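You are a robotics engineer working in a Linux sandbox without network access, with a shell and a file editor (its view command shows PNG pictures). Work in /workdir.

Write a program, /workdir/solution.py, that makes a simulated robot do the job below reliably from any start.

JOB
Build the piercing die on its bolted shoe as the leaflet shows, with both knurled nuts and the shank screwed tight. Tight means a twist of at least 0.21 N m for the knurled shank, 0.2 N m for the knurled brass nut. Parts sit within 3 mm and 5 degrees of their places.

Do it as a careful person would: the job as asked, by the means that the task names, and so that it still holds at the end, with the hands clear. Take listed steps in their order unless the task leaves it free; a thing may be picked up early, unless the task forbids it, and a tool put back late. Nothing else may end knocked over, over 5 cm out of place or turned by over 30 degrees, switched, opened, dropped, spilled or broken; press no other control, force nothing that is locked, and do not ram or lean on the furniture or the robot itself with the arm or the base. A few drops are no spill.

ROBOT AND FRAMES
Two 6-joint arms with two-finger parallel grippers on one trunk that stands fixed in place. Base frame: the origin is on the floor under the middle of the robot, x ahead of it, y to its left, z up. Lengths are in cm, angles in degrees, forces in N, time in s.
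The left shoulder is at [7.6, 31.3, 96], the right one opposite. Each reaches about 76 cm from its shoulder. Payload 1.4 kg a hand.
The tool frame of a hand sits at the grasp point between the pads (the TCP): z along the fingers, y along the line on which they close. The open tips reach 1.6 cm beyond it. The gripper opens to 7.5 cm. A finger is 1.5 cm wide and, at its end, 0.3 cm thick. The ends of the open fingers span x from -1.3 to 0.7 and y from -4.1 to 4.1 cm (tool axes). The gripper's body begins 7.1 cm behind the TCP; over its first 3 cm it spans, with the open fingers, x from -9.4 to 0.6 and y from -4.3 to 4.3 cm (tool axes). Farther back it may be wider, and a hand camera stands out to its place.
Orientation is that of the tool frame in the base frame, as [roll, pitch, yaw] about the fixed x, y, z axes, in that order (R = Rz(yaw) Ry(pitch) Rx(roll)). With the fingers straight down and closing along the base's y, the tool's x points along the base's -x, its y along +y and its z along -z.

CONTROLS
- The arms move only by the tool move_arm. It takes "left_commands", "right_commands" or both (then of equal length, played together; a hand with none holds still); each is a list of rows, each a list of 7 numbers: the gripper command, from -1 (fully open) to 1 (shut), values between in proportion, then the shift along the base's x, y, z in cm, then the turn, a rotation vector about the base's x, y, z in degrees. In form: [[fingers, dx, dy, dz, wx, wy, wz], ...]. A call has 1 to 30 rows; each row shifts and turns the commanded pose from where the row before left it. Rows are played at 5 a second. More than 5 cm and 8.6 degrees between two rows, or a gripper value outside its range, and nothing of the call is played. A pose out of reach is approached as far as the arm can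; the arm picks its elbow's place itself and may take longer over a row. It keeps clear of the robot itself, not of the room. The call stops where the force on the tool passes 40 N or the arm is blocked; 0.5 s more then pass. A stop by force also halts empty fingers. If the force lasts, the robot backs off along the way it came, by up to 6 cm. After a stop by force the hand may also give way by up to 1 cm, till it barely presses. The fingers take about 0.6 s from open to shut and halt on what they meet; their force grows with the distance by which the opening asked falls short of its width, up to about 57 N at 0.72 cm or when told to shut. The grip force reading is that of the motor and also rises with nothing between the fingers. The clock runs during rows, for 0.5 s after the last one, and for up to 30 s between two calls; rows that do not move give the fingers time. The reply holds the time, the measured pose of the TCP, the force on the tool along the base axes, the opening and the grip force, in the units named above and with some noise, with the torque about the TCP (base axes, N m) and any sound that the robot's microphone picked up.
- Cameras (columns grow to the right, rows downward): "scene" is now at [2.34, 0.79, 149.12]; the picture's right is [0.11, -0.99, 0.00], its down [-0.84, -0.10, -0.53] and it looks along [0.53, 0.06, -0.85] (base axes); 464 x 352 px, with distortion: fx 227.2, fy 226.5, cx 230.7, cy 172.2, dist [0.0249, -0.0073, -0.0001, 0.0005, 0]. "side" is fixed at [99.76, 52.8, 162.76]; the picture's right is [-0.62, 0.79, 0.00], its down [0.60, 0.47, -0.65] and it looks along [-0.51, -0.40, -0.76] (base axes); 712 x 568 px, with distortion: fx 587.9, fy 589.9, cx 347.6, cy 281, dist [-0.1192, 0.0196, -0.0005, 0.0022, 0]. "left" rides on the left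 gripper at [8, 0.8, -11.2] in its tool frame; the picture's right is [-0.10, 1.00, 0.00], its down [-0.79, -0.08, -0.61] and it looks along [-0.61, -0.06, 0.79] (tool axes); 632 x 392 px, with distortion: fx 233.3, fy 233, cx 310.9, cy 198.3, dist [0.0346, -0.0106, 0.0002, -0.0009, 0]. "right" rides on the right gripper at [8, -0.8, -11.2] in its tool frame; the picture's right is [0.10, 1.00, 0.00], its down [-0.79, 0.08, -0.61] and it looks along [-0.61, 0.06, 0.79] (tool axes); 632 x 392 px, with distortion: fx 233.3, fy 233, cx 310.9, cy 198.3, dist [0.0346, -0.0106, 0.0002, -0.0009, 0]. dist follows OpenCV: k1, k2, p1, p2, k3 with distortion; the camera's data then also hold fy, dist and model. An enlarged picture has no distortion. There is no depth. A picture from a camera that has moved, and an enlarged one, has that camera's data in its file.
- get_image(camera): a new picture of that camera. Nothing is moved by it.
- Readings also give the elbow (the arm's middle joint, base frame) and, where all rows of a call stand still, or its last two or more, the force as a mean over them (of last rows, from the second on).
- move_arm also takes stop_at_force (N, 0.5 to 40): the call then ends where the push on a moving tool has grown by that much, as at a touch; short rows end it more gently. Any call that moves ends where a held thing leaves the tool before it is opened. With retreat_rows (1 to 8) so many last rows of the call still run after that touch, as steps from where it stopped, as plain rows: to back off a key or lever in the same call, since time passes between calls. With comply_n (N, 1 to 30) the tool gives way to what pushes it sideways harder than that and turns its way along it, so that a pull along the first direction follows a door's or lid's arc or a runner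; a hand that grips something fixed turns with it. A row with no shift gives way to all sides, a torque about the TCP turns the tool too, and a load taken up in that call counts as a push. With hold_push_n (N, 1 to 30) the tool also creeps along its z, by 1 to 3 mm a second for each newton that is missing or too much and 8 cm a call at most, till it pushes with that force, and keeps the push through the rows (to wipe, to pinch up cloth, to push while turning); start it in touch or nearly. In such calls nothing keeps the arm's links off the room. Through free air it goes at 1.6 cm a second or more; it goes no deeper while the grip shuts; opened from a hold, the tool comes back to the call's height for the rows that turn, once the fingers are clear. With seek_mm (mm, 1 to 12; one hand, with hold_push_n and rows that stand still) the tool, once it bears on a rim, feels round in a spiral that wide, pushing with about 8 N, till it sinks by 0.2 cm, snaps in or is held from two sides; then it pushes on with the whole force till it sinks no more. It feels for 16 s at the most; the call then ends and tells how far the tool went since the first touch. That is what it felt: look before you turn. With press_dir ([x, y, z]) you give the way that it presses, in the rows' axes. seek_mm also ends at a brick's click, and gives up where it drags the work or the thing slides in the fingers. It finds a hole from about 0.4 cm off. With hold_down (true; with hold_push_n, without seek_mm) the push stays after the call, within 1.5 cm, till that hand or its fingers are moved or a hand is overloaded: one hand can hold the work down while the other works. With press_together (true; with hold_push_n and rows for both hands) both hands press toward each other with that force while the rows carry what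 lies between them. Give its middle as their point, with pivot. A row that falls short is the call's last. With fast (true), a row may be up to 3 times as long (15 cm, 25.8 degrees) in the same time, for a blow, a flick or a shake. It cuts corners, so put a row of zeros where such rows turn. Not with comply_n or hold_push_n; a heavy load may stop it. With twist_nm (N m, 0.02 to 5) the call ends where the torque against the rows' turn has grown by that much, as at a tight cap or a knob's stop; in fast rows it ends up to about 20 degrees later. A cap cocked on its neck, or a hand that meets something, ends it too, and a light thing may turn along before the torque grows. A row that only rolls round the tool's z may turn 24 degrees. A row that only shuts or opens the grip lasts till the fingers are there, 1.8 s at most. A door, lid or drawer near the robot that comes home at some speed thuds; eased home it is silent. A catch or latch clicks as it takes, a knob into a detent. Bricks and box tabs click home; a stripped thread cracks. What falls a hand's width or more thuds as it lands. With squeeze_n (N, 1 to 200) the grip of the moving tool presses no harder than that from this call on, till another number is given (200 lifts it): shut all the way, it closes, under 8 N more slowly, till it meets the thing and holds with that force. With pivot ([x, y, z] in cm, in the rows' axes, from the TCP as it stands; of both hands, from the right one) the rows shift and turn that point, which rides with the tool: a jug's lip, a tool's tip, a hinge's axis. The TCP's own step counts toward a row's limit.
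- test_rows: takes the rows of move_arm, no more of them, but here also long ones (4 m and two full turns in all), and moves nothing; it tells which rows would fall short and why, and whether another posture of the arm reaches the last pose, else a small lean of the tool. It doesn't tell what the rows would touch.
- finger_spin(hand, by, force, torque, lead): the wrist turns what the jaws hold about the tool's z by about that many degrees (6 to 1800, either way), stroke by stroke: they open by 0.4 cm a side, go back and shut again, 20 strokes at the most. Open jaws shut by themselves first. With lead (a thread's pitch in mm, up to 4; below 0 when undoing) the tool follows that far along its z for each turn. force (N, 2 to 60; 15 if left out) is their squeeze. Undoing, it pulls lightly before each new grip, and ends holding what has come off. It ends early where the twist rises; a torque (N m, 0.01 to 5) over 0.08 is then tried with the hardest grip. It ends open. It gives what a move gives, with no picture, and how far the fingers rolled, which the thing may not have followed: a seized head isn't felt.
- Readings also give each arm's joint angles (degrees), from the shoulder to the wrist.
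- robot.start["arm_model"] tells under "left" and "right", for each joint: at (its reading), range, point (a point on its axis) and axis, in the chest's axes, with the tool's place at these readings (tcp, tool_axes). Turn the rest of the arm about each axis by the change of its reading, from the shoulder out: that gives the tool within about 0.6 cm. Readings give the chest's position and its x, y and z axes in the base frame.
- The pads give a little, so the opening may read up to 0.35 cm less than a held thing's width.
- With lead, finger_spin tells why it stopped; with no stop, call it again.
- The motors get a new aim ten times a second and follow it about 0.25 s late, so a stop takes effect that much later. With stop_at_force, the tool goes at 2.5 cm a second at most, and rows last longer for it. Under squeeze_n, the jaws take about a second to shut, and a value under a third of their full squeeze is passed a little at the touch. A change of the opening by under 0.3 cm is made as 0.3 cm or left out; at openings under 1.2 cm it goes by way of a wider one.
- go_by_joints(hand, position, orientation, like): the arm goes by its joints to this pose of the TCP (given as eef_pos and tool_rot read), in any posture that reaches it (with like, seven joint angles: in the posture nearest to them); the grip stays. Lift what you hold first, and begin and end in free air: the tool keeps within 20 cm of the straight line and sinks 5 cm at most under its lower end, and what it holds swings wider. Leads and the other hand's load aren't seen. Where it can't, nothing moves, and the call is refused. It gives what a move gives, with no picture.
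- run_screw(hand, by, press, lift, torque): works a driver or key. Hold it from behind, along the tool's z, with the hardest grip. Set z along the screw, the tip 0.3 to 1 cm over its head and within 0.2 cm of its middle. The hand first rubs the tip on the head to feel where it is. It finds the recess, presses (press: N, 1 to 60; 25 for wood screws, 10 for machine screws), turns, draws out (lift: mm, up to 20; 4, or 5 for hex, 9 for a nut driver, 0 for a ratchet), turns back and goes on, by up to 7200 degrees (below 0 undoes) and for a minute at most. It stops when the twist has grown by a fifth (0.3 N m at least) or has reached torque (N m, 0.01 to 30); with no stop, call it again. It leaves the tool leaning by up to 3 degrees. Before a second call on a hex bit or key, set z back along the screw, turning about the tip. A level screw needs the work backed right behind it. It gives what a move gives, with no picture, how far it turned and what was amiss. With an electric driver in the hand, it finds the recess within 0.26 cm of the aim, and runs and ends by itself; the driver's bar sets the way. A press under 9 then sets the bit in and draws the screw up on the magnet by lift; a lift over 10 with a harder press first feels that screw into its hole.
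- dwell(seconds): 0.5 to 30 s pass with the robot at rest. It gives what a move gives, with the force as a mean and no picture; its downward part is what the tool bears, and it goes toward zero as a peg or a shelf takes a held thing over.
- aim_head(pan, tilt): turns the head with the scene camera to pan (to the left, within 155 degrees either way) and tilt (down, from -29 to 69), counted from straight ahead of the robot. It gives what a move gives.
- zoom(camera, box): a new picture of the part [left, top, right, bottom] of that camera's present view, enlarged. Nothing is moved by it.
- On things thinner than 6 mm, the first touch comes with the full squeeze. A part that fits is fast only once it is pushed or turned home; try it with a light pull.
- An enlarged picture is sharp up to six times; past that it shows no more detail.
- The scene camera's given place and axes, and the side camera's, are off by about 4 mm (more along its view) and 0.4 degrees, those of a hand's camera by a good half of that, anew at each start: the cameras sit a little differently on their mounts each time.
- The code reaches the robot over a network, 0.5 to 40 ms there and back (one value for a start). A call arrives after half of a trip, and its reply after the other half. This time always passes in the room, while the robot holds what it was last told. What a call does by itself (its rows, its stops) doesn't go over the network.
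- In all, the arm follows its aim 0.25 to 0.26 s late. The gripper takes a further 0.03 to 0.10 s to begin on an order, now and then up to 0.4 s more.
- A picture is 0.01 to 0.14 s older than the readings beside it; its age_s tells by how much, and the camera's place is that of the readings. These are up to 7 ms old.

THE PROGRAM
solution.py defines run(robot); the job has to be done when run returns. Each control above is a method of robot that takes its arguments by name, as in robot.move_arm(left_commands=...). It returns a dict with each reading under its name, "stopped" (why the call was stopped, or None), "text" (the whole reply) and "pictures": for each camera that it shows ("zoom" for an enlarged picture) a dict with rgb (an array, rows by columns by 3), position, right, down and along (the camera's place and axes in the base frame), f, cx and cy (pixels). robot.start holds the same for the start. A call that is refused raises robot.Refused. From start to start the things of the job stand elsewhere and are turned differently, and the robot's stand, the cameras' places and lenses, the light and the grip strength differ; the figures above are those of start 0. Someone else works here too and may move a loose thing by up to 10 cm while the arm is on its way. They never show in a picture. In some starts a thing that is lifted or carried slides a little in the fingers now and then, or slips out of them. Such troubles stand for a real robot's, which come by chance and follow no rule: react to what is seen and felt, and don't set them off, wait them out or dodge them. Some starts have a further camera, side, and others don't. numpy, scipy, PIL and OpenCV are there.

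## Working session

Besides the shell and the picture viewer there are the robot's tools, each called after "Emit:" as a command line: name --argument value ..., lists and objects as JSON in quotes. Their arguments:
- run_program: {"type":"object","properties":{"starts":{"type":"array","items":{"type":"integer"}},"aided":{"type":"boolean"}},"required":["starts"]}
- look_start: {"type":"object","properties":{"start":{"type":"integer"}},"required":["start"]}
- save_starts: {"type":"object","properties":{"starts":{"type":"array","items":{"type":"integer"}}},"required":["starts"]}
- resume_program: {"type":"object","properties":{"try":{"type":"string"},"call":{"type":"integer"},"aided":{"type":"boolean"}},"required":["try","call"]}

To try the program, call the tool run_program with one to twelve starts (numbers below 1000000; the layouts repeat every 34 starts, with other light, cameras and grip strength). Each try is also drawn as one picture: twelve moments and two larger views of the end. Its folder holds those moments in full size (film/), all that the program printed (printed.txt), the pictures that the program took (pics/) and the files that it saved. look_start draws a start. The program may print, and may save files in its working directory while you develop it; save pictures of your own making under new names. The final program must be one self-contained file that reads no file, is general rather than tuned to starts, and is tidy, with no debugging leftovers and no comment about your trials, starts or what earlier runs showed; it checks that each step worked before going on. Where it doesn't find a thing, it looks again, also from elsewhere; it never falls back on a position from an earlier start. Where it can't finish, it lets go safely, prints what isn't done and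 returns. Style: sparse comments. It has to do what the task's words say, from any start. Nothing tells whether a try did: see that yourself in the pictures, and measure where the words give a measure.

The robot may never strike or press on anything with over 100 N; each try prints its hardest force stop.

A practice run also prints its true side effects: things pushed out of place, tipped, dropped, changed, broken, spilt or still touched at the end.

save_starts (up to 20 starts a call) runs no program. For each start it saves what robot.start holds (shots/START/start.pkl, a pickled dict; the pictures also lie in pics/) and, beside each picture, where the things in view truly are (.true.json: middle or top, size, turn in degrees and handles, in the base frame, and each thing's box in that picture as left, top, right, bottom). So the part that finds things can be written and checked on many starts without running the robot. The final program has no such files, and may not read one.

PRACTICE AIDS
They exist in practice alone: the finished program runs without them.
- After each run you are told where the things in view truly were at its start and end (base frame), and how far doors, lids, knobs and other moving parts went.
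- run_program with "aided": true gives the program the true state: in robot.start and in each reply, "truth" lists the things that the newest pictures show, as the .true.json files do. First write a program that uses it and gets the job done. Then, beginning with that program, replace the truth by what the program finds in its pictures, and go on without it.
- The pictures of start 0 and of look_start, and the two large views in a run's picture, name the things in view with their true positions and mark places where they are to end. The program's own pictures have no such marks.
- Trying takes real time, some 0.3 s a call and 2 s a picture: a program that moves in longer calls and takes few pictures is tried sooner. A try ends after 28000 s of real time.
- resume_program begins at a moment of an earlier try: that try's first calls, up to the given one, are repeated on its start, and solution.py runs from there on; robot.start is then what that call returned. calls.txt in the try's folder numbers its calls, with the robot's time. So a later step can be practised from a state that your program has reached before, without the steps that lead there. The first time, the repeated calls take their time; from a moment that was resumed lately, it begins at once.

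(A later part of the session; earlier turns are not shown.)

```bash
cd /workdir; cat src/f_plan.py
```

```text
# ---------------------------------------------------------------- planning

MARGINS = (0, .2, .4, .6, 1., 1.6, 2.4)
TIGHTNESS = np.array([np.inf, 10, 5, 2.5, 1.3, .5, .15, 0])
EYE = np.array([8, 0, -11.2])
DETOUR = 3.5
STROKE_STEP, KNURL_TIP = 4, .45

# One carry: the part is taken at the pose `start`, with the tool at `grasp` in its frame, and brought to the pose `end`.
Carry = namedtuple('Carry', 'cost arm grasp start end final')


def spaced(a, b, step):
    return np.linspace(a, b, int((b - a) / step) + 2)


@lru_cache
def hand_cloud(opening):
    """Points on the hand, its camera and the wrist (tool frame), and the room that each should keep beneath it."""
    points = []
    for z in (1.6, 1.2, .6, -.2, -1.3, -2.3, -3.3, -4.2, -5, -5.8):
        xs = spaced(Finger.back(z) + .05, .6, .5 if z > 0 else 1.1)
        points += [(x, side * (opening / 2 + u), z) for x in xs for u in (0, Finger.thickness(z)) for side in (1, -1)]
    half = max(4.6, opening / 2 + 3.2)
    points += [(x, y, -6.1) for x in spaced(-9.8, 1, 1.4) for y in spaced(-half, half, 1.4)]
    points += [(x, y, -8.8) for x in (-9.8, 1) for y in spaced(-half, half, 1.4)]
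    points += [(x, y, z) for x, z in ((3, -12), (5, -11.5), (7, -10.3), (8.5, -10.3), (9.6, -11.5), (9.6, -13.5)) for y in (-2, 0, 2)]
    points += [(7.5 * np.cos(a) - 4.4, 7.5 * np.sin(a), z) for a in np.arange(0, 6.2, .4) for z in (-15, -22)]
    points = np.array(points)
    return points, .02 + .055 * (TIP - points[:, 2])


def placed(T, P):
    return P @ np.swapaxes(T[..., :3, :3], -1, -2) + T[..., None, :3, 3]


class Room:
    """Height maps of the things on the table, widened by each margin, and a side from which hands should come by choice."""

    def __init__(self, bodies, favour=np.zeros(3)):
        heights, self.favour = relief(bodies), favour
        (x0, x1), (y0, y1) = cells(np.array([[-10, -41], [14, 41.]]))
        heights[x0:x1, y0:y1] = 92
        self.maps = [cv2.dilate(heights, disc(margin / CELL)) for margin in MARGINS]

    def gap(self, P, margin=-1):
        return P[..., 2] - self.maps[margin][cells(P)]

    def clearance(self, T, opening):
        """How many of the margins the hand keeps in each of the poses T."""
        cloud, sink = hand_cloud(round(opening, 1))
        kept = np.zeros(len(T), int)
        for first in range(0, len(T), 500):
            rows = np.arange(first, min(first + 500, len(T)))
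            P = placed(T[rows], cloud)
            at, z = np.ravel_multi_index(cells(P), CELLS), P[..., 2] - sink
            for k in reversed(range(len(MARGINS))):
                free = (z > self.maps[k].take(at)).all(1)
                kept[rows[free]] = k + 1
                rows, at, z = rows[~free], at[~free], z[~free]
        return kept

    def hidden(self, T, point):
        """The share of the way from a point to the hand's camera that is barred."""
        way = placed(T, EYE[None]) - point
        return (self.gap(point + np.linspace(.12, .8, 14)[:, None] * way, 1) < 0).mean(-1)


def upright_grasp(tip, tilt):
    """A hold from above on a part's axis, with the lowest corner of the fingers at a height."""
    cross, sine = np.clip(tilt / 45, -.3, .42), np.sin(np.radians(tilt))
    height = tip + max((.6 - cross) * sine, -(.55 + cross) * sine)
    return frame(height * Z) @ hinge(1, -tilt) @ DOWN @ frame((-cross, 0, -TIP))


def cross_grasp(shape, tilt):
    """A hold on a turned part that lies on its side."""
    grip = shape.grip
    height = max((grip.low + grip.high) / 2, grip.high - 1.3)
    bite = min(.5, apply(shape.lying, height * Z)[2] - .35)
    return frame(height * Z) @ hinge(1, -tilt) @ DOWN @ frame((.1 * bite, 0, bite - TIP))


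def grasps_of(shape, fallen):
    grasps = [upright_grasp(shape.grip.tip, tilt) for tilt in range(-30, 51, 5)]
    # The camera has to see past the block to the end of the shoe, and both ends of the holder.
    if shape is BLOCK:
        grasps = [shifted(G, -2 * X) for G in grasps]
    if shape is HOLDER:
        grasps = [hinge(2, yaw) @ G for yaw in range(45, 136, 15) for G in grasps]
    if fallen:
        grasps += [cross_grasp(shape, side * tilt) for tilt in range(35, 146, 5) for side in (1, -1)]
    cloud, sink = hand_cloud(round(shape.grip.width + 1.2, 1))
    body = Shape('', [Round([(0, shape.grip.width / 2), (shape.high[2], shape.grip.width / 2)])]) if shape.round else shape
    return np.array([G for G in grasps if (body.distance(apply(G, cloud)) > sink).all()])


def is_lying(pose):
    return abs(pose[2, 2]) < .6


def equivalents(shape, pose, rolls=(0,)):
    """The poses that look like this one and in which the fingers close level, or rolled by so much around a lying part."""
    if not shape.round:
        return pose @ hinge(2, np.array([0, 180]))
    if is_lying(pose):
        level = frame(pose[:3, 3], turn(Z * heading(pose[:3, 2])) @ turn(Y * angle(Z, pose[:3, 2])))
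        poses = level @ hinge(2, np.add.outer([0, 180], rolls).ravel())
    else:
        poses = frame(pose[:3, 3], None if pose[2, 2] > 0 else turn(180 * Y)) @ hinge(2, np.arange(0, 360, 12))
    if shape in REVERSIBLE:
        poses = np.concatenate([poses, poses @ frame(shape.high[2] * Z) @ hinge(1, 180)])
        poses = poses[poses[:, 2, 2] > -.6]
    return poses


def strain(arm, T, rise=0.0, bend=52):
    """How hard it is for an arm to take the poses T and to rise from them. It is unsteady with less than a certain bend."""
    low, high = arm.joints_for(T), arm.joints_for(shifted(T, rise * Z))
    left = np.minimum(slack(low), slack(high))
    return np.where(left > 0, 3 * np.maximum(1 - left / 10, 0) ** 2 + (np.maximum(bend - low[..., 2], 0) / 9) ** 2, np.inf)


class Station:
    """A place where a part is taken or set down, with the cost of each arm and grasp there."""

    def __init__(self, room, arms, grasps, poses, opening, rise=5, easy_tilt=30, bend=52, extra=0.0, sight=None):
        self.poses = poses
        T = poses[:, None] @ grasps
        tilt = np.degrees(np.arccos(np.clip(-T[..., 2, 2], -1, 1)))
        cost = np.where(tilt < 62, (tilt / easy_tilt) ** 2, np.inf) + (T[..., 2, 1] / .3) ** 2 + np.reshape(extra, (-1, 1))
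        cost = np.array([cost + norm(room.favour) - T[..., :3, 0] @ room.favour + strain(arm, T, rise, bend) for arm in arms])
        some = np.isfinite(cost).any(0)
        T = T[some]
        sight = T[:, None, :3, 3] + T[:, None, :3, 2] if sight is None else sight
        cost[:, some] += TIGHTNESS[room.clearance(T, min(opening, WIDEST))] + np.minimum(12 * room.hidden(shifted(T, 2 * Z), sight), 3)
        self.cost, self.best = cost.min(1), cost.argmin(1)

    def choice(self, other=0.0):
        """The least cost together with other costs, the numbers of its arm and grasp, and the part's pose."""
        total = self.cost + other
        k, g = np.unravel_index(total.argmin(), total.shape)
        return total[k, g], k, g, self.poses[self.best[k, g]]


def free_spots(room, corners, start):
    """Open places on the table: the best of each strip in front of the robot, and one near the part."""
    P = np.stack(np.meshgrid(np.arange(26, 48, 1.), np.arange(-50, 51, 1.), TABLE + .3), -1).reshape(-1, 3)
    reach = cv2.distanceTransform((room.maps[0] < TABLE + .1).astype(np.uint8), cv2.DIST_L2, 5)[cells(P)] * CELL
    reach = np.minimum(reach, [inland(corners, p) - 2 for p in P])
    merit = np.minimum(reach, 11) - .03 * abs(P[:, 0] - 38) - .01 * norm(P - start)
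    picks = [np.argmax(np.where(abs(P[:, 1] - y) <= 8, merit, -99)) for y in (-40, -24, -8, 8, 24, 40)]
    return [P[k] - .3 * Z for k in picks if reach[k] > 2.5]


def relay_stations(room, corners, arms, body, grasps, fallen):
    shape, stations, opening = body.shape, [], body.shape.grip.width + 1.2
    for spot in free_spots(room, corners, body.middle):
        rests = [shifted(rest, spot) for rest in ([flat(0, 0, 0, yaw) for yaw in range(0, 180, 15)] if not shape.round else [
            flat(0, 0, 0, yaw) @ shape.lying for yaw in range(0, 360, 30)] if fallen else [])]
        for rest in rests:
            P = apply(rest, shape.skin[:200])
            if room.maps[4][cells(P)].max() < TABLE + .1 and min(inland(corners, p) for p in P[:20]) > 3:
                stations.append(Station(room, arms, grasps, equivalents(shape, rest), opening))
        if shape.round:
            leans = [0] + ([8, -8, 16, -16] if fallen and shape is SHANK else [])
            poses = [equivalents(shape, frame(spot + Z * shape.high[0] * np.sin(np.radians(abs(lean))))) @ hinge(1, lean) for lean in leans]
            extra = np.repeat(np.square(leans) / 100, len(poses[0])) + 15 * (shape in UNSTEADY)
            stations.append(Station(room, arms, grasps, np.concatenate(poses), opening, extra=extra))
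    return stations


def start_station(room, arms, body, grasps):
    return Station(room, arms, grasps, equivalents(body.shape, body.pose, (0, -7, 7, -14, 14, -21, 21)), body.shape.grip.width + 1.2)


def plan_carry(room, corners, arms, body, goal=None, fallen=False):
    """The first carry of the cheapest way to bring a part to a goal station, or else to any open place."""
    fallen = body.shape.round and (fallen or body.axis[2] < .6)
    grasps = grasps_of(body.shape, fallen)
    start, end = start_station(room, arms, body, grasps), goal(grasps) if goal else None
    if np.isinf(start.cost.min()):
        return None

    def link(a, b, rest=0.0):
        cost, k, g, pose = a.choice(b.cost)
        return Carry(cost + rest, arms[k], grasps[g], pose, b.poses[b.best[k, g]], b is end)

    options = [link(start, end)] if end else []
    if not end or options[0].cost > start.cost.min() + end.cost.min() + DETOUR:
        relays = relay_stations(room, corners, arms, body, grasps, fallen)
        rests = np.array([DETOUR + link(relay, end).cost if end else 0.0 for relay in relays])
        if end and relays:
            costs = np.array([relay.cost.ravel() for relay in relays])
            hops = np.array([(costs + cost).min(1) for cost in costs]) + DETOUR
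            for _ in range(2):
                rests = np.minimum(rests, (hops + rests).min(1))
        options += [link(start, relay, rest) for relay, rest in zip(relays, rests)]
    best = min(options, key=lambda carry: carry.cost, default=None)
    if body.shape in UNSTEADY and not fallen and (not best or best.cost > 15):
        return plan_carry(room, corners, arms, body, goal, True)
    return best if best and np.isfinite(best.cost) else None


def pushed(body, point, way):
    """The poses through which a part slides while a point of it is pushed along a way."""
    poses, point, step, spread = [body.pose], apply(inv(body.pose), point), way / 6, body.shape.radius ** 2 / 3.5
    for _ in range(6):
        middle = apply(poses[-1], body.shape.middle)
        lever = (apply(poses[-1], point) - middle) * (1, 1, 0)
        shift = (spread * step + lever * (lever @ step)) / (spread + lever @ lever)
        poses.append(nudged(poses[-1], np.r_[shift, np.degrees(np.cross(lever, shift)) / spread], middle))
    return np.array(poses)


def finger_tip_poses(arm, point):
    """Poses with the tips of the shut fingers at a point."""
    toward = flat(*point, heading(point - base_of(arm.side)))
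    T = np.array([toward @ hinge(1, -lean) @ hinge(2, roll) @ DOWN @ frame(-TIP * Z) for lean in range(0, 46, 15) for roll in range(-90, 91, 45)])
    T[:, 2, 3] += point[2] - placed(T, hand_cloud(0)[0])[..., 2].min(1)
    return T


def plan_nudge(room, arms, points, out, top, marks):
    """The arm and the pose with which shut fingers stand just off an upright face, near one of some points, and see some marks."""
    options, hand = [], Body(hand_shape(0), np.eye(4))
    for arm in arms:
        for point in points:
            T = finger_tip_poses(arm, point)
            P = placed(T, hand_cloud(0)[0])
            T[:, :3, 3] += np.outer(.6 - np.where(P[..., 2] < top + .4, (P - point) @ out, 9).min(1), out)
            cost = strain(arm, T, 4, 58) + strain(arm, shifted(T, -2 * out)) + 10 * (1 + T[:, 2, 2]) + 2 * arm.parked
            cost += TIGHTNESS[room.clearance(T, 0)] + TIGHTNESS[room.clearance(shifted(T, 2 * Z - .8 * out), 0)]
            cost += [12 * np.mean(~arm.lens.inside(arm.lens.project(M)) | hand.hides(M, arm.lens.eye, .1)) for M in placed(inv(T), marks)]
            options.append((cost.min() + .3 * norm(point - points[0]), arm, T[cost.argmin()]))
    best = min(options, key=lambda option: option[0])
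    return best[1:] if np.isfinite(best[0]) else None


def plan_shove(room, full_room, corners, arms, body):
    """The arm, and the first and last pose of its shut fingers, that push a part to where it is easiest to take."""
    P, grasps, options = body.points(), grasps_of(body.shape, body.axis[2] < .6), []
    floor = P[:, 2].min()
    for way in hinge(2, np.arange(0, 360, 30))[:, :3, 0]:
        aside = (P - body.middle) @ np.cross(Z, way)
        for share in (0,) if body.shape.round and not is_lying(body.pose) else (-.65, 0, .65):
            row = P[abs(aside - share * aside.max()) < .4]
            point = row[(row @ way).argmin()] * (1, 1, 0) + floor * Z
            for length in (3.5, 6):
                slid = pushed(body, point, way * length)
                swept = placed(slid, body.shape.skin[:100]).reshape(-1, 3)
                crowded = np.mean(room.maps[0][cells(swept)] > floor + .3)
                if crowded > .03 or min(inland(corners, p) for p in swept[-20:]) < 2:
                    continue
                after = min(start_station(room, arms, Body(body.shape, slid[-1]), grasps).cost.min(), 20 + nearness(arms, slid[-1]))
                for arm in arms:
                    T = finger_tip_poses(arm, point + .3 * Z)
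                    first = np.concatenate([shifted(T, -way * back) for back in (1.3, 2.2)])
                    last = np.tile(shifted(T, way * (length - .7)), (2, 1, 1))
                    cost = strain(arm, first, 3) + strain(arm, last, 3) + 4 * (1 + first[:, 2, 2])
                    if np.isfinite(cost).any():
                        cost += TIGHTNESS[full_room.clearance(first, 0)] + TIGHTNESS[room.clearance(last, 0)]
                        cost += TIGHTNESS[room.clearance((first + last) / 2, 0)]
                        options.append((cost.min() + after + 200 * crowded + .1 * length, arm, first[cost.argmin()], last[cost.argmin()]))
    best = min(options, key=lambda option: option[0], default=[np.inf])
    return best[1:] if np.isfinite(best[0]) else None


def nearness(arms, pose):
    return min(abs(norm((pose[:3, 3] - base_of(arm.side))[:2]) - 40) for arm in arms)


def lifted(arm, q, level, inward=0.0):
    """The joints with the tool raised to a level: straight up as far as they reach, then by the shoulder."""
    T = arm.pose_at(q)
    out = (T[:3, 3] - base_of(arm.side)) * (1, 1, 0)
    way = Z * max(level - T[2, 3], 0) - unit(out) * np.clip(norm(out) - 35, 0, inward)
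    for step in arm.joints_for(np.array([shifted(T, way * share) for share in np.linspace(.1, 1, 10)])):
        if slack(step) < min(slack(q), 0) - .5:
            break
        q = step
    return q - np.eye(6)[1] * np.degrees(max(level - arm.pose_at(q)[2, 3], 0) / norm(out))


def route(room, arm, goal, opening):
    """Corners in joint space of the lowest way to a goal on which the hand and its load stay well clear."""
    cloud, sink = hand_cloud(round(opening, 1))
    if arm.held:
        load = apply(arm.in_hand, arm.held.shape.skin[:200])
        cloud, sink = np.vstack([cloud, load]), np.r_[sink, np.zeros(len(load))]
    options = []
    lowest = min(arm.pose[2, 3], arm.pose_at(goal)[2, 3])
    for inward in (0, 10):
        for level in np.arange(lowest, 109, 2.):
            corners = [arm.q, lifted(arm, arm.q, level, inward), lifted(arm, goal, level, inward), goal]
            across = np.linspace(*corners[1:3], int(abs(corners[2] - corners[1]).max() / 2.5) + 2)
            ends = np.vstack([np.linspace(*corners[:2], 5), np.linspace(*corners[2:], 5)])
            lack = max(2 - (room.gap(placed(arm.pose_at(across), cloud)) - sink).min(), 0)
            lack += max(-(room.gap(placed(arm.pose_at(ends), cloud), 2) - sink).min(), 0)
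            options.append((round(lack, 1), len(options), corners))
            if lack == 0:
                return corners
    return min(options)[2]


def seat_station(room, arms, seat, pose, grasps):
    poses = equivalents(seat.shape, shifted(pose, seat.drop * Z))
    rise = seat.entry - seat.z - seat.drop + 2
    station = Station(room, arms, grasps, poses, seat.shape.grip.width + .7, rise, 24, 64, sight=pose[:3, 3] + Z * (seat.entry - seat.z + .5))
    # The foot of a long part is hidden from a camera right above it.
    slant = np.degrees(np.arccos(unit(placed(grasps, EYE[None])[:, 0])[:, 2]))
    station.cost += (np.maximum(20 - slant, 0) / 5) ** 2 * (seat.shape in (PILLAR, PUNCH))
    return station


def viewpoints(room, arm, point, distances, slant=38):
    """Joints from which a hand's camera looks at a point, so many degrees off the fingers' way: one for each of three sides."""
    found, sight = [], turn(-Y * slant) @ Z
    for spin in np.array([-55, 0, 55]) * arm.side:
        poses = np.array([flat(*point, heading(point - base_of(arm.side)) + spin) @ hinge(1, -tilt) @ DOWN @ frame(-EYE - far * sight)
                          for far in distances for tilt in (-10, 0, 10, 20, 30)])
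        joints = arm.joints_for(poses)
        fine = (slack(joints) > 5) & (poses[:, 2, 3] > TABLE + 11) & (room.clearance(shifted(poses, -3 * Z), WIDEST) > 6)
        found += list(joints[fine][:1])
    return found


def stroke_poses(room, arm, place, opening):
    """The best clockwise run of tool poses around an upright part, with its merit."""
    options = []
    for tilt in range(15, 46, 5):
        yaws = heading(place - base_of(arm.side)) + np.arange(120, -121, -STROKE_STEP)
        poses = frame(place) @ hinge(2, yaws) @ upright_grasp(KNURL_TIP, tilt)
        joints = arm.joints_for(poses)
        fine = (slack(joints) > 1) & (room.clearance(poses, opening) > 0)
        for bend in (55, 45, 35):
            run = max(np.split(np.arange(len(fine)), np.flatnonzero(~fine | (joints[:, 2] < bend))), key=len)[1:]
            options.append((len(run) - tilt / 4 + .8 * bend - 99 * (len(run) < 12), poses[run]))
    return max(options, key=lambda option: option[0])
```

```bash
cd /workdir; cat src/e_arm.py
```

```text
# ---------------------------------------------------------------- the arms

# Joints: azimuth, shoulder, elbow, wrist pitch, wrist yaw, roll.
LIMITS = np.array([[-140, -84, 22, -86, -86, -116], [140, 114, 171, 86, 86, 116]], float)
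OVERRUN = np.array([4, 2, 6, 1.5, 1.5, 1.5])
PLAY = np.array([.28, 1.15, .42, .45, .5, .42])
LASH = np.array([.16, 0, 0, 0, .09, .05])
FLEX = np.array([.05, .07, .02, 0, 0, 0])
SCATTER = np.array([.08, .2, .25, .15, .12, .12])
BIAS = .35
# The robot's own solution for a pose is vague along this way of the joints, the more the straighter the elbow.
VAGUE = np.array([0, .06, .11, .07, 0, 0])
STIFFNESS = np.array([80, 80, 80, 10, 10, 10])
DOWN = frame(R=np.diag([-1., 1, -1]))
TOOL = frame((-4.4, 0, -16.63)) @ DOWN
UPPER, FORE = 26.4, np.array([24.5, 0, 6])
WIDEST, TIP = 7.5, 1.6
FINGER_RIMS = Shape('fingers', [Lines([[(x, side * (WIDEST / 2 + y), z) for x, y, z in line] for side in (1, -1) for line in (
    ((.65, .353, 1.1), (.65, .719, -1)), ((.65, .973, -1.7), (.65, 2.014, -4.2)), ((-1.6, .031, .5), (-4.35, .221, -2.5)))])])


class Trouble(Exception):
    """A step did not work out."""


def base_of(side):
    return np.array([6., 30 * side, 96])


def forward(side, q):
    a, s, e, w, v, r = np.moveaxis(q, -1, 0)
    return (frame(base_of(side)) @ hinge(2, a) @ frame(2 * X) @ hinge(1, s) @ frame(UPPER * Z) @ hinge(1, e - 90)
            @ frame(FORE) @ hinge(1, w - 90) @ frame(-7.4 * Z) @ hinge(0, v) @ hinge(2, r) @ TOOL)


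def inverse(side, T):
    """Joint angles for tool poses; the elbow is straight for those out of reach."""
    W = T @ inv(TOOL)
    x, y, z = np.moveaxis(W[..., :3, 3] - base_of(side), -1, 0)
    a = np.arctan2(y, x)
    M = hinge(2, -np.degrees(a)) @ W
    pitch = np.arctan2(M[..., 0, 2], M[..., 2, 2])
    x, z, fore = np.hypot(x, y) - 2 + 7.4 * np.sin(pitch), z + 7.4 * np.cos(pitch), norm(FORE)
    bend = np.arccos(np.clip((x * x + z * z - UPPER ** 2 - fore ** 2) / (2 * UPPER * fore), -1, 1))
    s = np.arctan2(x, z) - np.arctan2(fore * np.sin(bend), UPPER + fore * np.cos(bend))
    e = bend + np.arctan2(FORE[2], FORE[0])
    return np.degrees(np.stack([a, s, e, pitch - s - e + np.pi, -np.arcsin(np.clip(M[..., 1, 2], -1, 1)),
                                np.arctan2(M[..., 1, 0], M[..., 1, 1])], -1))


def slack(q):
    return np.minimum(q - LIMITS[0], LIMITS[1] - q).min(-1)


def jacobian(side, q, point=np.zeros(3)):
    T = forward(side, q + .01 * np.eye(7, 6))
    return np.array([difference(T[6], moved, point) for moved in T[:6]]).T / .01


def eased(rows):
    """Shares of a way after each of about so many rows, starting and ending gently."""
    steps = np.ones(int(np.ceil(rows)) + (rows > 1))
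    steps[[0, -1]] = .5
    return np.cumsum(steps) / steps.sum()


def hand_shape(opening):
    return Shape('hand', [Finger(1, opening), Finger(-1, opening), Slab(10.4, max(8.8, opening + 6), -8.8, -6.1, x=-4.4)])


class Arm:
    """One arm, with estimates of its joints' play, of how its readings err, and of the pose of what it holds."""

    def __init__(self, robot, name):
        self.robot, self.name, self.side = robot, name, 1 if name == 'left' else -1
        self.home = np.array([82. * self.side, 0, 100, 80, 0, 0])
        # The error: offsets of the six joints, a shift of the base, and a shift and turn that hold only nearby.
        self.error = np.zeros(15)
        self.nearby = leeway(.35, .45)
        self.doubt = block_diag(np.eye(6) * 1.5 ** 2, np.diag([1, 1, .1]), self.nearby)
        self.held = self.in_hand = self.q = self.command = self.lag = None
        self.fingers, self.load, self.gears = -1.0, 0.0, np.zeros(6)
        # A joint comes to rest at its command plus its bias and sag, short by its play.
        # The doubt is about the commanded pose (a shift, and a turn in the tool's axes), the bias and the play.
        self.bias, self.play = np.zeros(6), PLAY.copy()
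        self.joint_doubt = block_diag(leeway(.1, .3), np.eye(6) * BIAS ** 2, np.diag(.15 * PLAY) ** 2)
        self.read(robot.start)
        self.lens = View(robot.start['pictures'][name])
        self.lens.pose = self.mount = inv(forward(self.side, self.motors)) @ self.lens.pose

    def read(self, reply):
        R = Rotation.from_euler('xyz', reply[self.name + '_tool_rot'], degrees=True).as_matrix()
        self.motors = inverse(self.side, frame(reply[self.name + '_eef_pos'], R))
        self.halted = self.command is not None and bool(reply['stopped'] or 'out of reach' in reply['text'])
        if self.halted or self.command is None:
            self.command = self.motors
            self.joint_doubt[:6, :6] += leeway(.5, 2) * self.halted
        self.gears = np.clip(self.gears, self.motors - LASH, self.motors + LASH)
        q = self.gears - FLEX * np.clip(self.command - self.motors, -5, 5)
        if self.q is not None:
            moved = difference(forward(self.side, self.q), forward(self.side, q))
            keep = np.r_[np.ones(9), np.full(6, np.exp(-norm(moved[:3]) / 60 - norm(moved[3:]) / 150))]
            self.error *= keep
            self.doubt *= np.outer(keep, keep)
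            self.doubt[9:, 9:] += self.nearby * (1 - keep[-1] ** 2)
        self.q, self.opening, self.reply = q, reply[self.name + '_gripper_width'], reply
        self.bring_along()

    def bring_along(self):
        if self.held:
            self.held.pose = self.pose @ self.in_hand

    def pose_at(self, q):
        T = forward(self.side, q + self.error[:6])
        T[..., :3, 3] += self.error[6:9] + self.error[9:12]
        T[..., :3, :3] = turn(self.error[12:]) @ T[..., :3, :3]
        return T

    def joints_for(self, T):
        T = shifted(T, -self.error[6:9] - self.error[9:12])
        T[..., :3, :3] = turn(-self.error[12:]) @ T[..., :3, :3]
        return inverse(self.side, T) - self.error[:6]

    @property
    def pose(self):
        return self.pose_at(self.q)

    @property
    def adrift(self):
        return np.trace(self.joint_doubt[3:6, 3:6]) > 3

    @property
    def parked(self):
        return abs(self.q - self.home).max() < 8

    # ------------------------------------------------------------ seeing

    def error_map(self):
        return np.c_[jacobian(self.side, self.q + self.error[:6]), np.eye(6, 3), np.eye(6)]

    def hand(self, *views):
        """The hand as a body that a fit may move, and with it its views and what it holds."""
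        H = self.error_map()
        hand = Body(hand_shape(self.opening), self.pose, [*views, *filter(None, [self.held])])
        return hand.loosen(H @ self.doubt @ H.T + leeway(.05, .1), np.zeros(3))

    def learn(self, hand):
        gain = self.doubt @ self.error_map().T @ np.linalg.inv(hand.give)
        self.error += gain @ offset(hand)
        self.doubt -= gain @ (hand.give - hand.spread) @ gain.T
        self.error[9:] += difference(self.pose, hand.pose)
        self.bring_along()

    def picture(self, points, margin):
        """An enlarged view that takes in some points and a margin (cm) around them."""
        points = apply(inv(self.pose), points)
        uv, pad = self.lens.project(points), margin * self.lens.f / norm(points - self.lens.eye)[:, None]
        low, high = (np.clip(v, 0, self.lens.size) for v in ((uv - pad).min(0), (uv + pad).max(0)))
        size = self.lens.size * np.clip(((high - low) / self.lens.size).max(), 1 / 6, .9)
        corner = np.clip((low + high - size) / 2, 0, self.lens.size - size)
        view = View(self.robot.zoom(camera=self.name, box=np.r_[corner, corner + size].round(1).tolist())['pictures']['zoom'])
        view.pose = self.pose @ self.mount
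        return view

    def find_fingers(self):
        """Measures where the camera sits, from the outline of the open fingers."""
        view = self.picture(apply(self.pose, FINGER_RIMS.solids[0].lines.reshape(-1, 3)), .6)
        fingers = Body(FINGER_RIMS, self.pose).loosen(leeway(.25, 0))
        if lock_on(view, [fingers]) < .55:
            return False
        refine([view], [fingers], (), (2, 1.5))
        self.lens.pose = self.mount = shifted(self.mount, -apply(inv(self.pose), fingers.position))
        return True

    # ------------------------------------------------------------ moving

    def rows_to(self, command, fast=False):
        command = np.clip(command, LIMITS[0] - OVERRUN, LIMITS[1] + OVERRUN)
        d, self.command = difference(forward(self.side, self.command), forward(self.side, command)), command
        parts = int(max(norm(d[:3]) / 4.9, norm(d[3:]) / 8.5) / (3 if fast else 1)) + 1
        return [[self.fingers, *(d / parts).tolist()]] * parts

    def send(self, rows, fast=False):
        for k in range(0, len(rows), 30):
            self.read(self.robot.move_arm(**{self.name + '_commands': rows[k:k + 30]}, fast=fast))
            if self.held and self.opening < .25:
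                name, self.held, self.load = self.held.name, None, 0.0
                raise Trouble(f'the {name} slipped out of the fingers')
            if self.halted:
                return False
        return True

    def sag(self, q):
        if not self.load:
            return np.zeros(6)
        rise = jacobian(self.side, q, apply(self.in_hand, self.held.shape.centre))[2] / 100
        return -np.degrees(np.degrees(rise) * self.load / STIFFNESS)

    def follow(self, path, touching=False, opening=None, fast=False):
        """Leads the joints along a path, each aimed ahead by its play, after the fingers if an opening is given."""
        rows, start, last, way = [], self.q, self.q, np.zeros(6)
        rest = before = self.motors
        if opening is not None:
            rows = self.finger_rows(opening)
        for q in path:
            going = abs(q - last) > .3 * SCATTER
            way, last = np.where(going, np.sign(q - last), way), np.where(going, q, last)
            lead = self.play * way - self.bias - self.sag(q)
            self.gears = np.where(going, q + FLEX * lead, self.gears)
            rest = np.where(going, self.gears + LASH * way, rest)
            rows += self.rows_to(rest + lead, fast)
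        self.gears = self.gears - 2 * LASH * way * (abs(last - start) > 1)
        expected = self.command - lead
        if not self.send(rows, fast):
            return False
        crept = np.sign(self.motors - before) * (way == 0) * (abs(self.motors - before) > 1.2 * SCATTER)
        self.lag = expected - self.play * crept - self.motors
        self.fade_bias(min(.02 + .01 * abs(self.q - start).max(), .3))
        if not touching and not fast and (way + crept).any():
            self.learn_play(way + crept)
        note('      move', way.astype(int), 'lag', self.lag, 'bias', self.bias, 'play', self.play, 'e %.0f' % self.q[2], 'shift', getattr(self, 'shifts', ''), crept.astype(int) if crept.any() else '')  # dev
        return True

    def fade_bias(self, drift):
        keep = np.repeat([1, np.sqrt(1 - (drift / BIAS) ** 2), 1], 6)
        self.bias *= keep[6]
        self.joint_doubt *= np.outer(keep, keep)
        self.joint_doubt[6:12, 6:12] += np.eye(6) * drift ** 2

    def learn_play(self, way):
        """Corrects the commanded pose, the bias and the play by the lag of the joints that have moved."""
        T, moved = forward(self.side, self.command), way != 0
        shift = np.linalg.lstsq(jacobian(self.side, self.motors + self.lag / 2), block_diag(np.eye(3), T[:3, :3]), rcond=None)[0]
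        H, lag = np.c_[shift, np.eye(6), -np.diag(way)][moved], self.lag[moved]
        P = self.joint_doubt + block_diag(leeway(.02, .05), np.zeros((6, 6)), np.diag(.01 * PLAY * moved) ** 2)
        scatter = np.diag(np.hypot(SCATTER, VAGUE / np.sin(np.radians(max(self.q[2], 20) - 14) / 2))[moved]) ** 2
        surprise = lag @ np.linalg.solve(H @ P @ H.T + scatter, lag) / len(lag)
        gain = P @ H.T @ np.linalg.inv(H @ P @ H.T + scatter * max(surprise / 3, 1))
        change, self.joint_doubt = -gain @ lag, P - gain @ H @ P
        self.command = inverse(self.side, shifted(T, change[:3]) @ frame(R=turn(change[3:6])))
        self.bias, self.play = self.bias + change[6:12], np.clip(self.play + change[12:], .4 * PLAY, 2 * PLAY)
        self.shifts = getattr(self, 'shifts', 0) + change[:6]  # dev

    def bear(self, load):
        before = self.sag(self.q)
        self.load = load
        self.joint_doubt[6:12, 6:12] += np.diag(.3 * (self.sag(self.q) - before)) ** 2

    def sweep(self, corners):
        """The path along straight lines in joint space."""
        path = []
        for a, b in zip(corners, corners[1:]):
            T = forward(self.side, np.linspace(a, b, 5))
            steps = np.array([difference(A, B) for A, B in zip(T, T[1:])])
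            rows = 4 * max(norm(steps[:, :3]).max() / 4.3, norm(steps[:, 3:]).max() / 7.6)
            path += list(a + np.outer(eased(rows), b - a)) if rows > .01 else []
        return path or [corners[-1]]

    def line(self, goal, pace, point=np.zeros(3)):
        """The path that takes a point of the tool straight to where it is in the goal pose."""
        d, pivot = difference(self.pose, goal, point), apply(self.pose, point)
        shares = eased(max(norm(d[:3]) / pace, norm(d[3:]) / 7, .5))
        path = self.joints_for(np.array([nudged(self.pose, d * share, pivot) for share in shares]))
        if slack(path[-1]) < -3.5:
            raise Trouble('out of reach')
        return path

    def glide(self, goal, pace=1.5, touching=False):
        return self.follow(self.line(goal, pace), touching)

    def trim(self, goal, weights, point=np.zeros(3), tries=3):
        """Corrects the pose with those joints that promise the least weighted miss, till that miss is below one."""
        for _ in range(tries):
            miss = weights @ difference(self.pose, goal, point)
            if norm(miss) < 1:
                break
            J = weights @ jacobian(self.side, self.q + self.error[:6], point)
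            plans = []
            for code in range(64):
                used = J * (code >> np.arange(6) & 1)
                step = np.linalg.solve(used.T @ used + .05 * np.eye(6), used.T @ miss)
                plans.append((norm(miss - used @ step) ** 2 + .6 * np.sum((used * SCATTER) ** 2), code, step))
            _, code, step = min(plans)
            if not code:
                break
            if not self.follow(self.sweep([self.q, self.q + step])):
                return False
        return True

    def shoulder_way(self, q, point):
        """How the shoulder turns, and how the pose changes at a point of the tool, for each cm that this point rises by it."""
        way = jacobian(self.side, q + self.error[:6], point)[:, 1]
        return np.eye(6)[1] / way[2], way / way[2]

    def dip(self, depth, point, touching=True):
        """Lowers a point of the tool by the shoulder alone, whose arc does not stray as a straight way does."""
        step = -depth * self.shoulder_way(self.q, point)[0]
        return self.follow(self.q + np.outer(eased(abs(depth) / .5), step), touching)

    def set_opening(self, opening):
        """The opening that the next move brings about."""
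        self.fingers = float(np.clip(1 - 2 * opening / WIDEST, -1, 1))

    def finger_rows(self, opening):
        """Rows that take any strain off the joints, so that they do not creep, and then set the fingers."""
        rows = self.rows_to(self.motors - self.bias - self.sag(self.q))
        self.set_opening(opening)
        return rows + [[self.fingers] + [0.] * 6]

    def work_fingers(self, opening):
        self.send(self.finger_rows(opening))

    def twist(self, path, opening, fast):
        """Follows a clockwise path. Tells the torque (N m) that the roll joint's lag shows at its end, or None if it was stopped."""
        if self.follow([*path[2:-2:5 if fast else 2], path[-1]], True, opening, fast):
            return -np.radians(self.lag[5]) * STIFFNESS[5]
```

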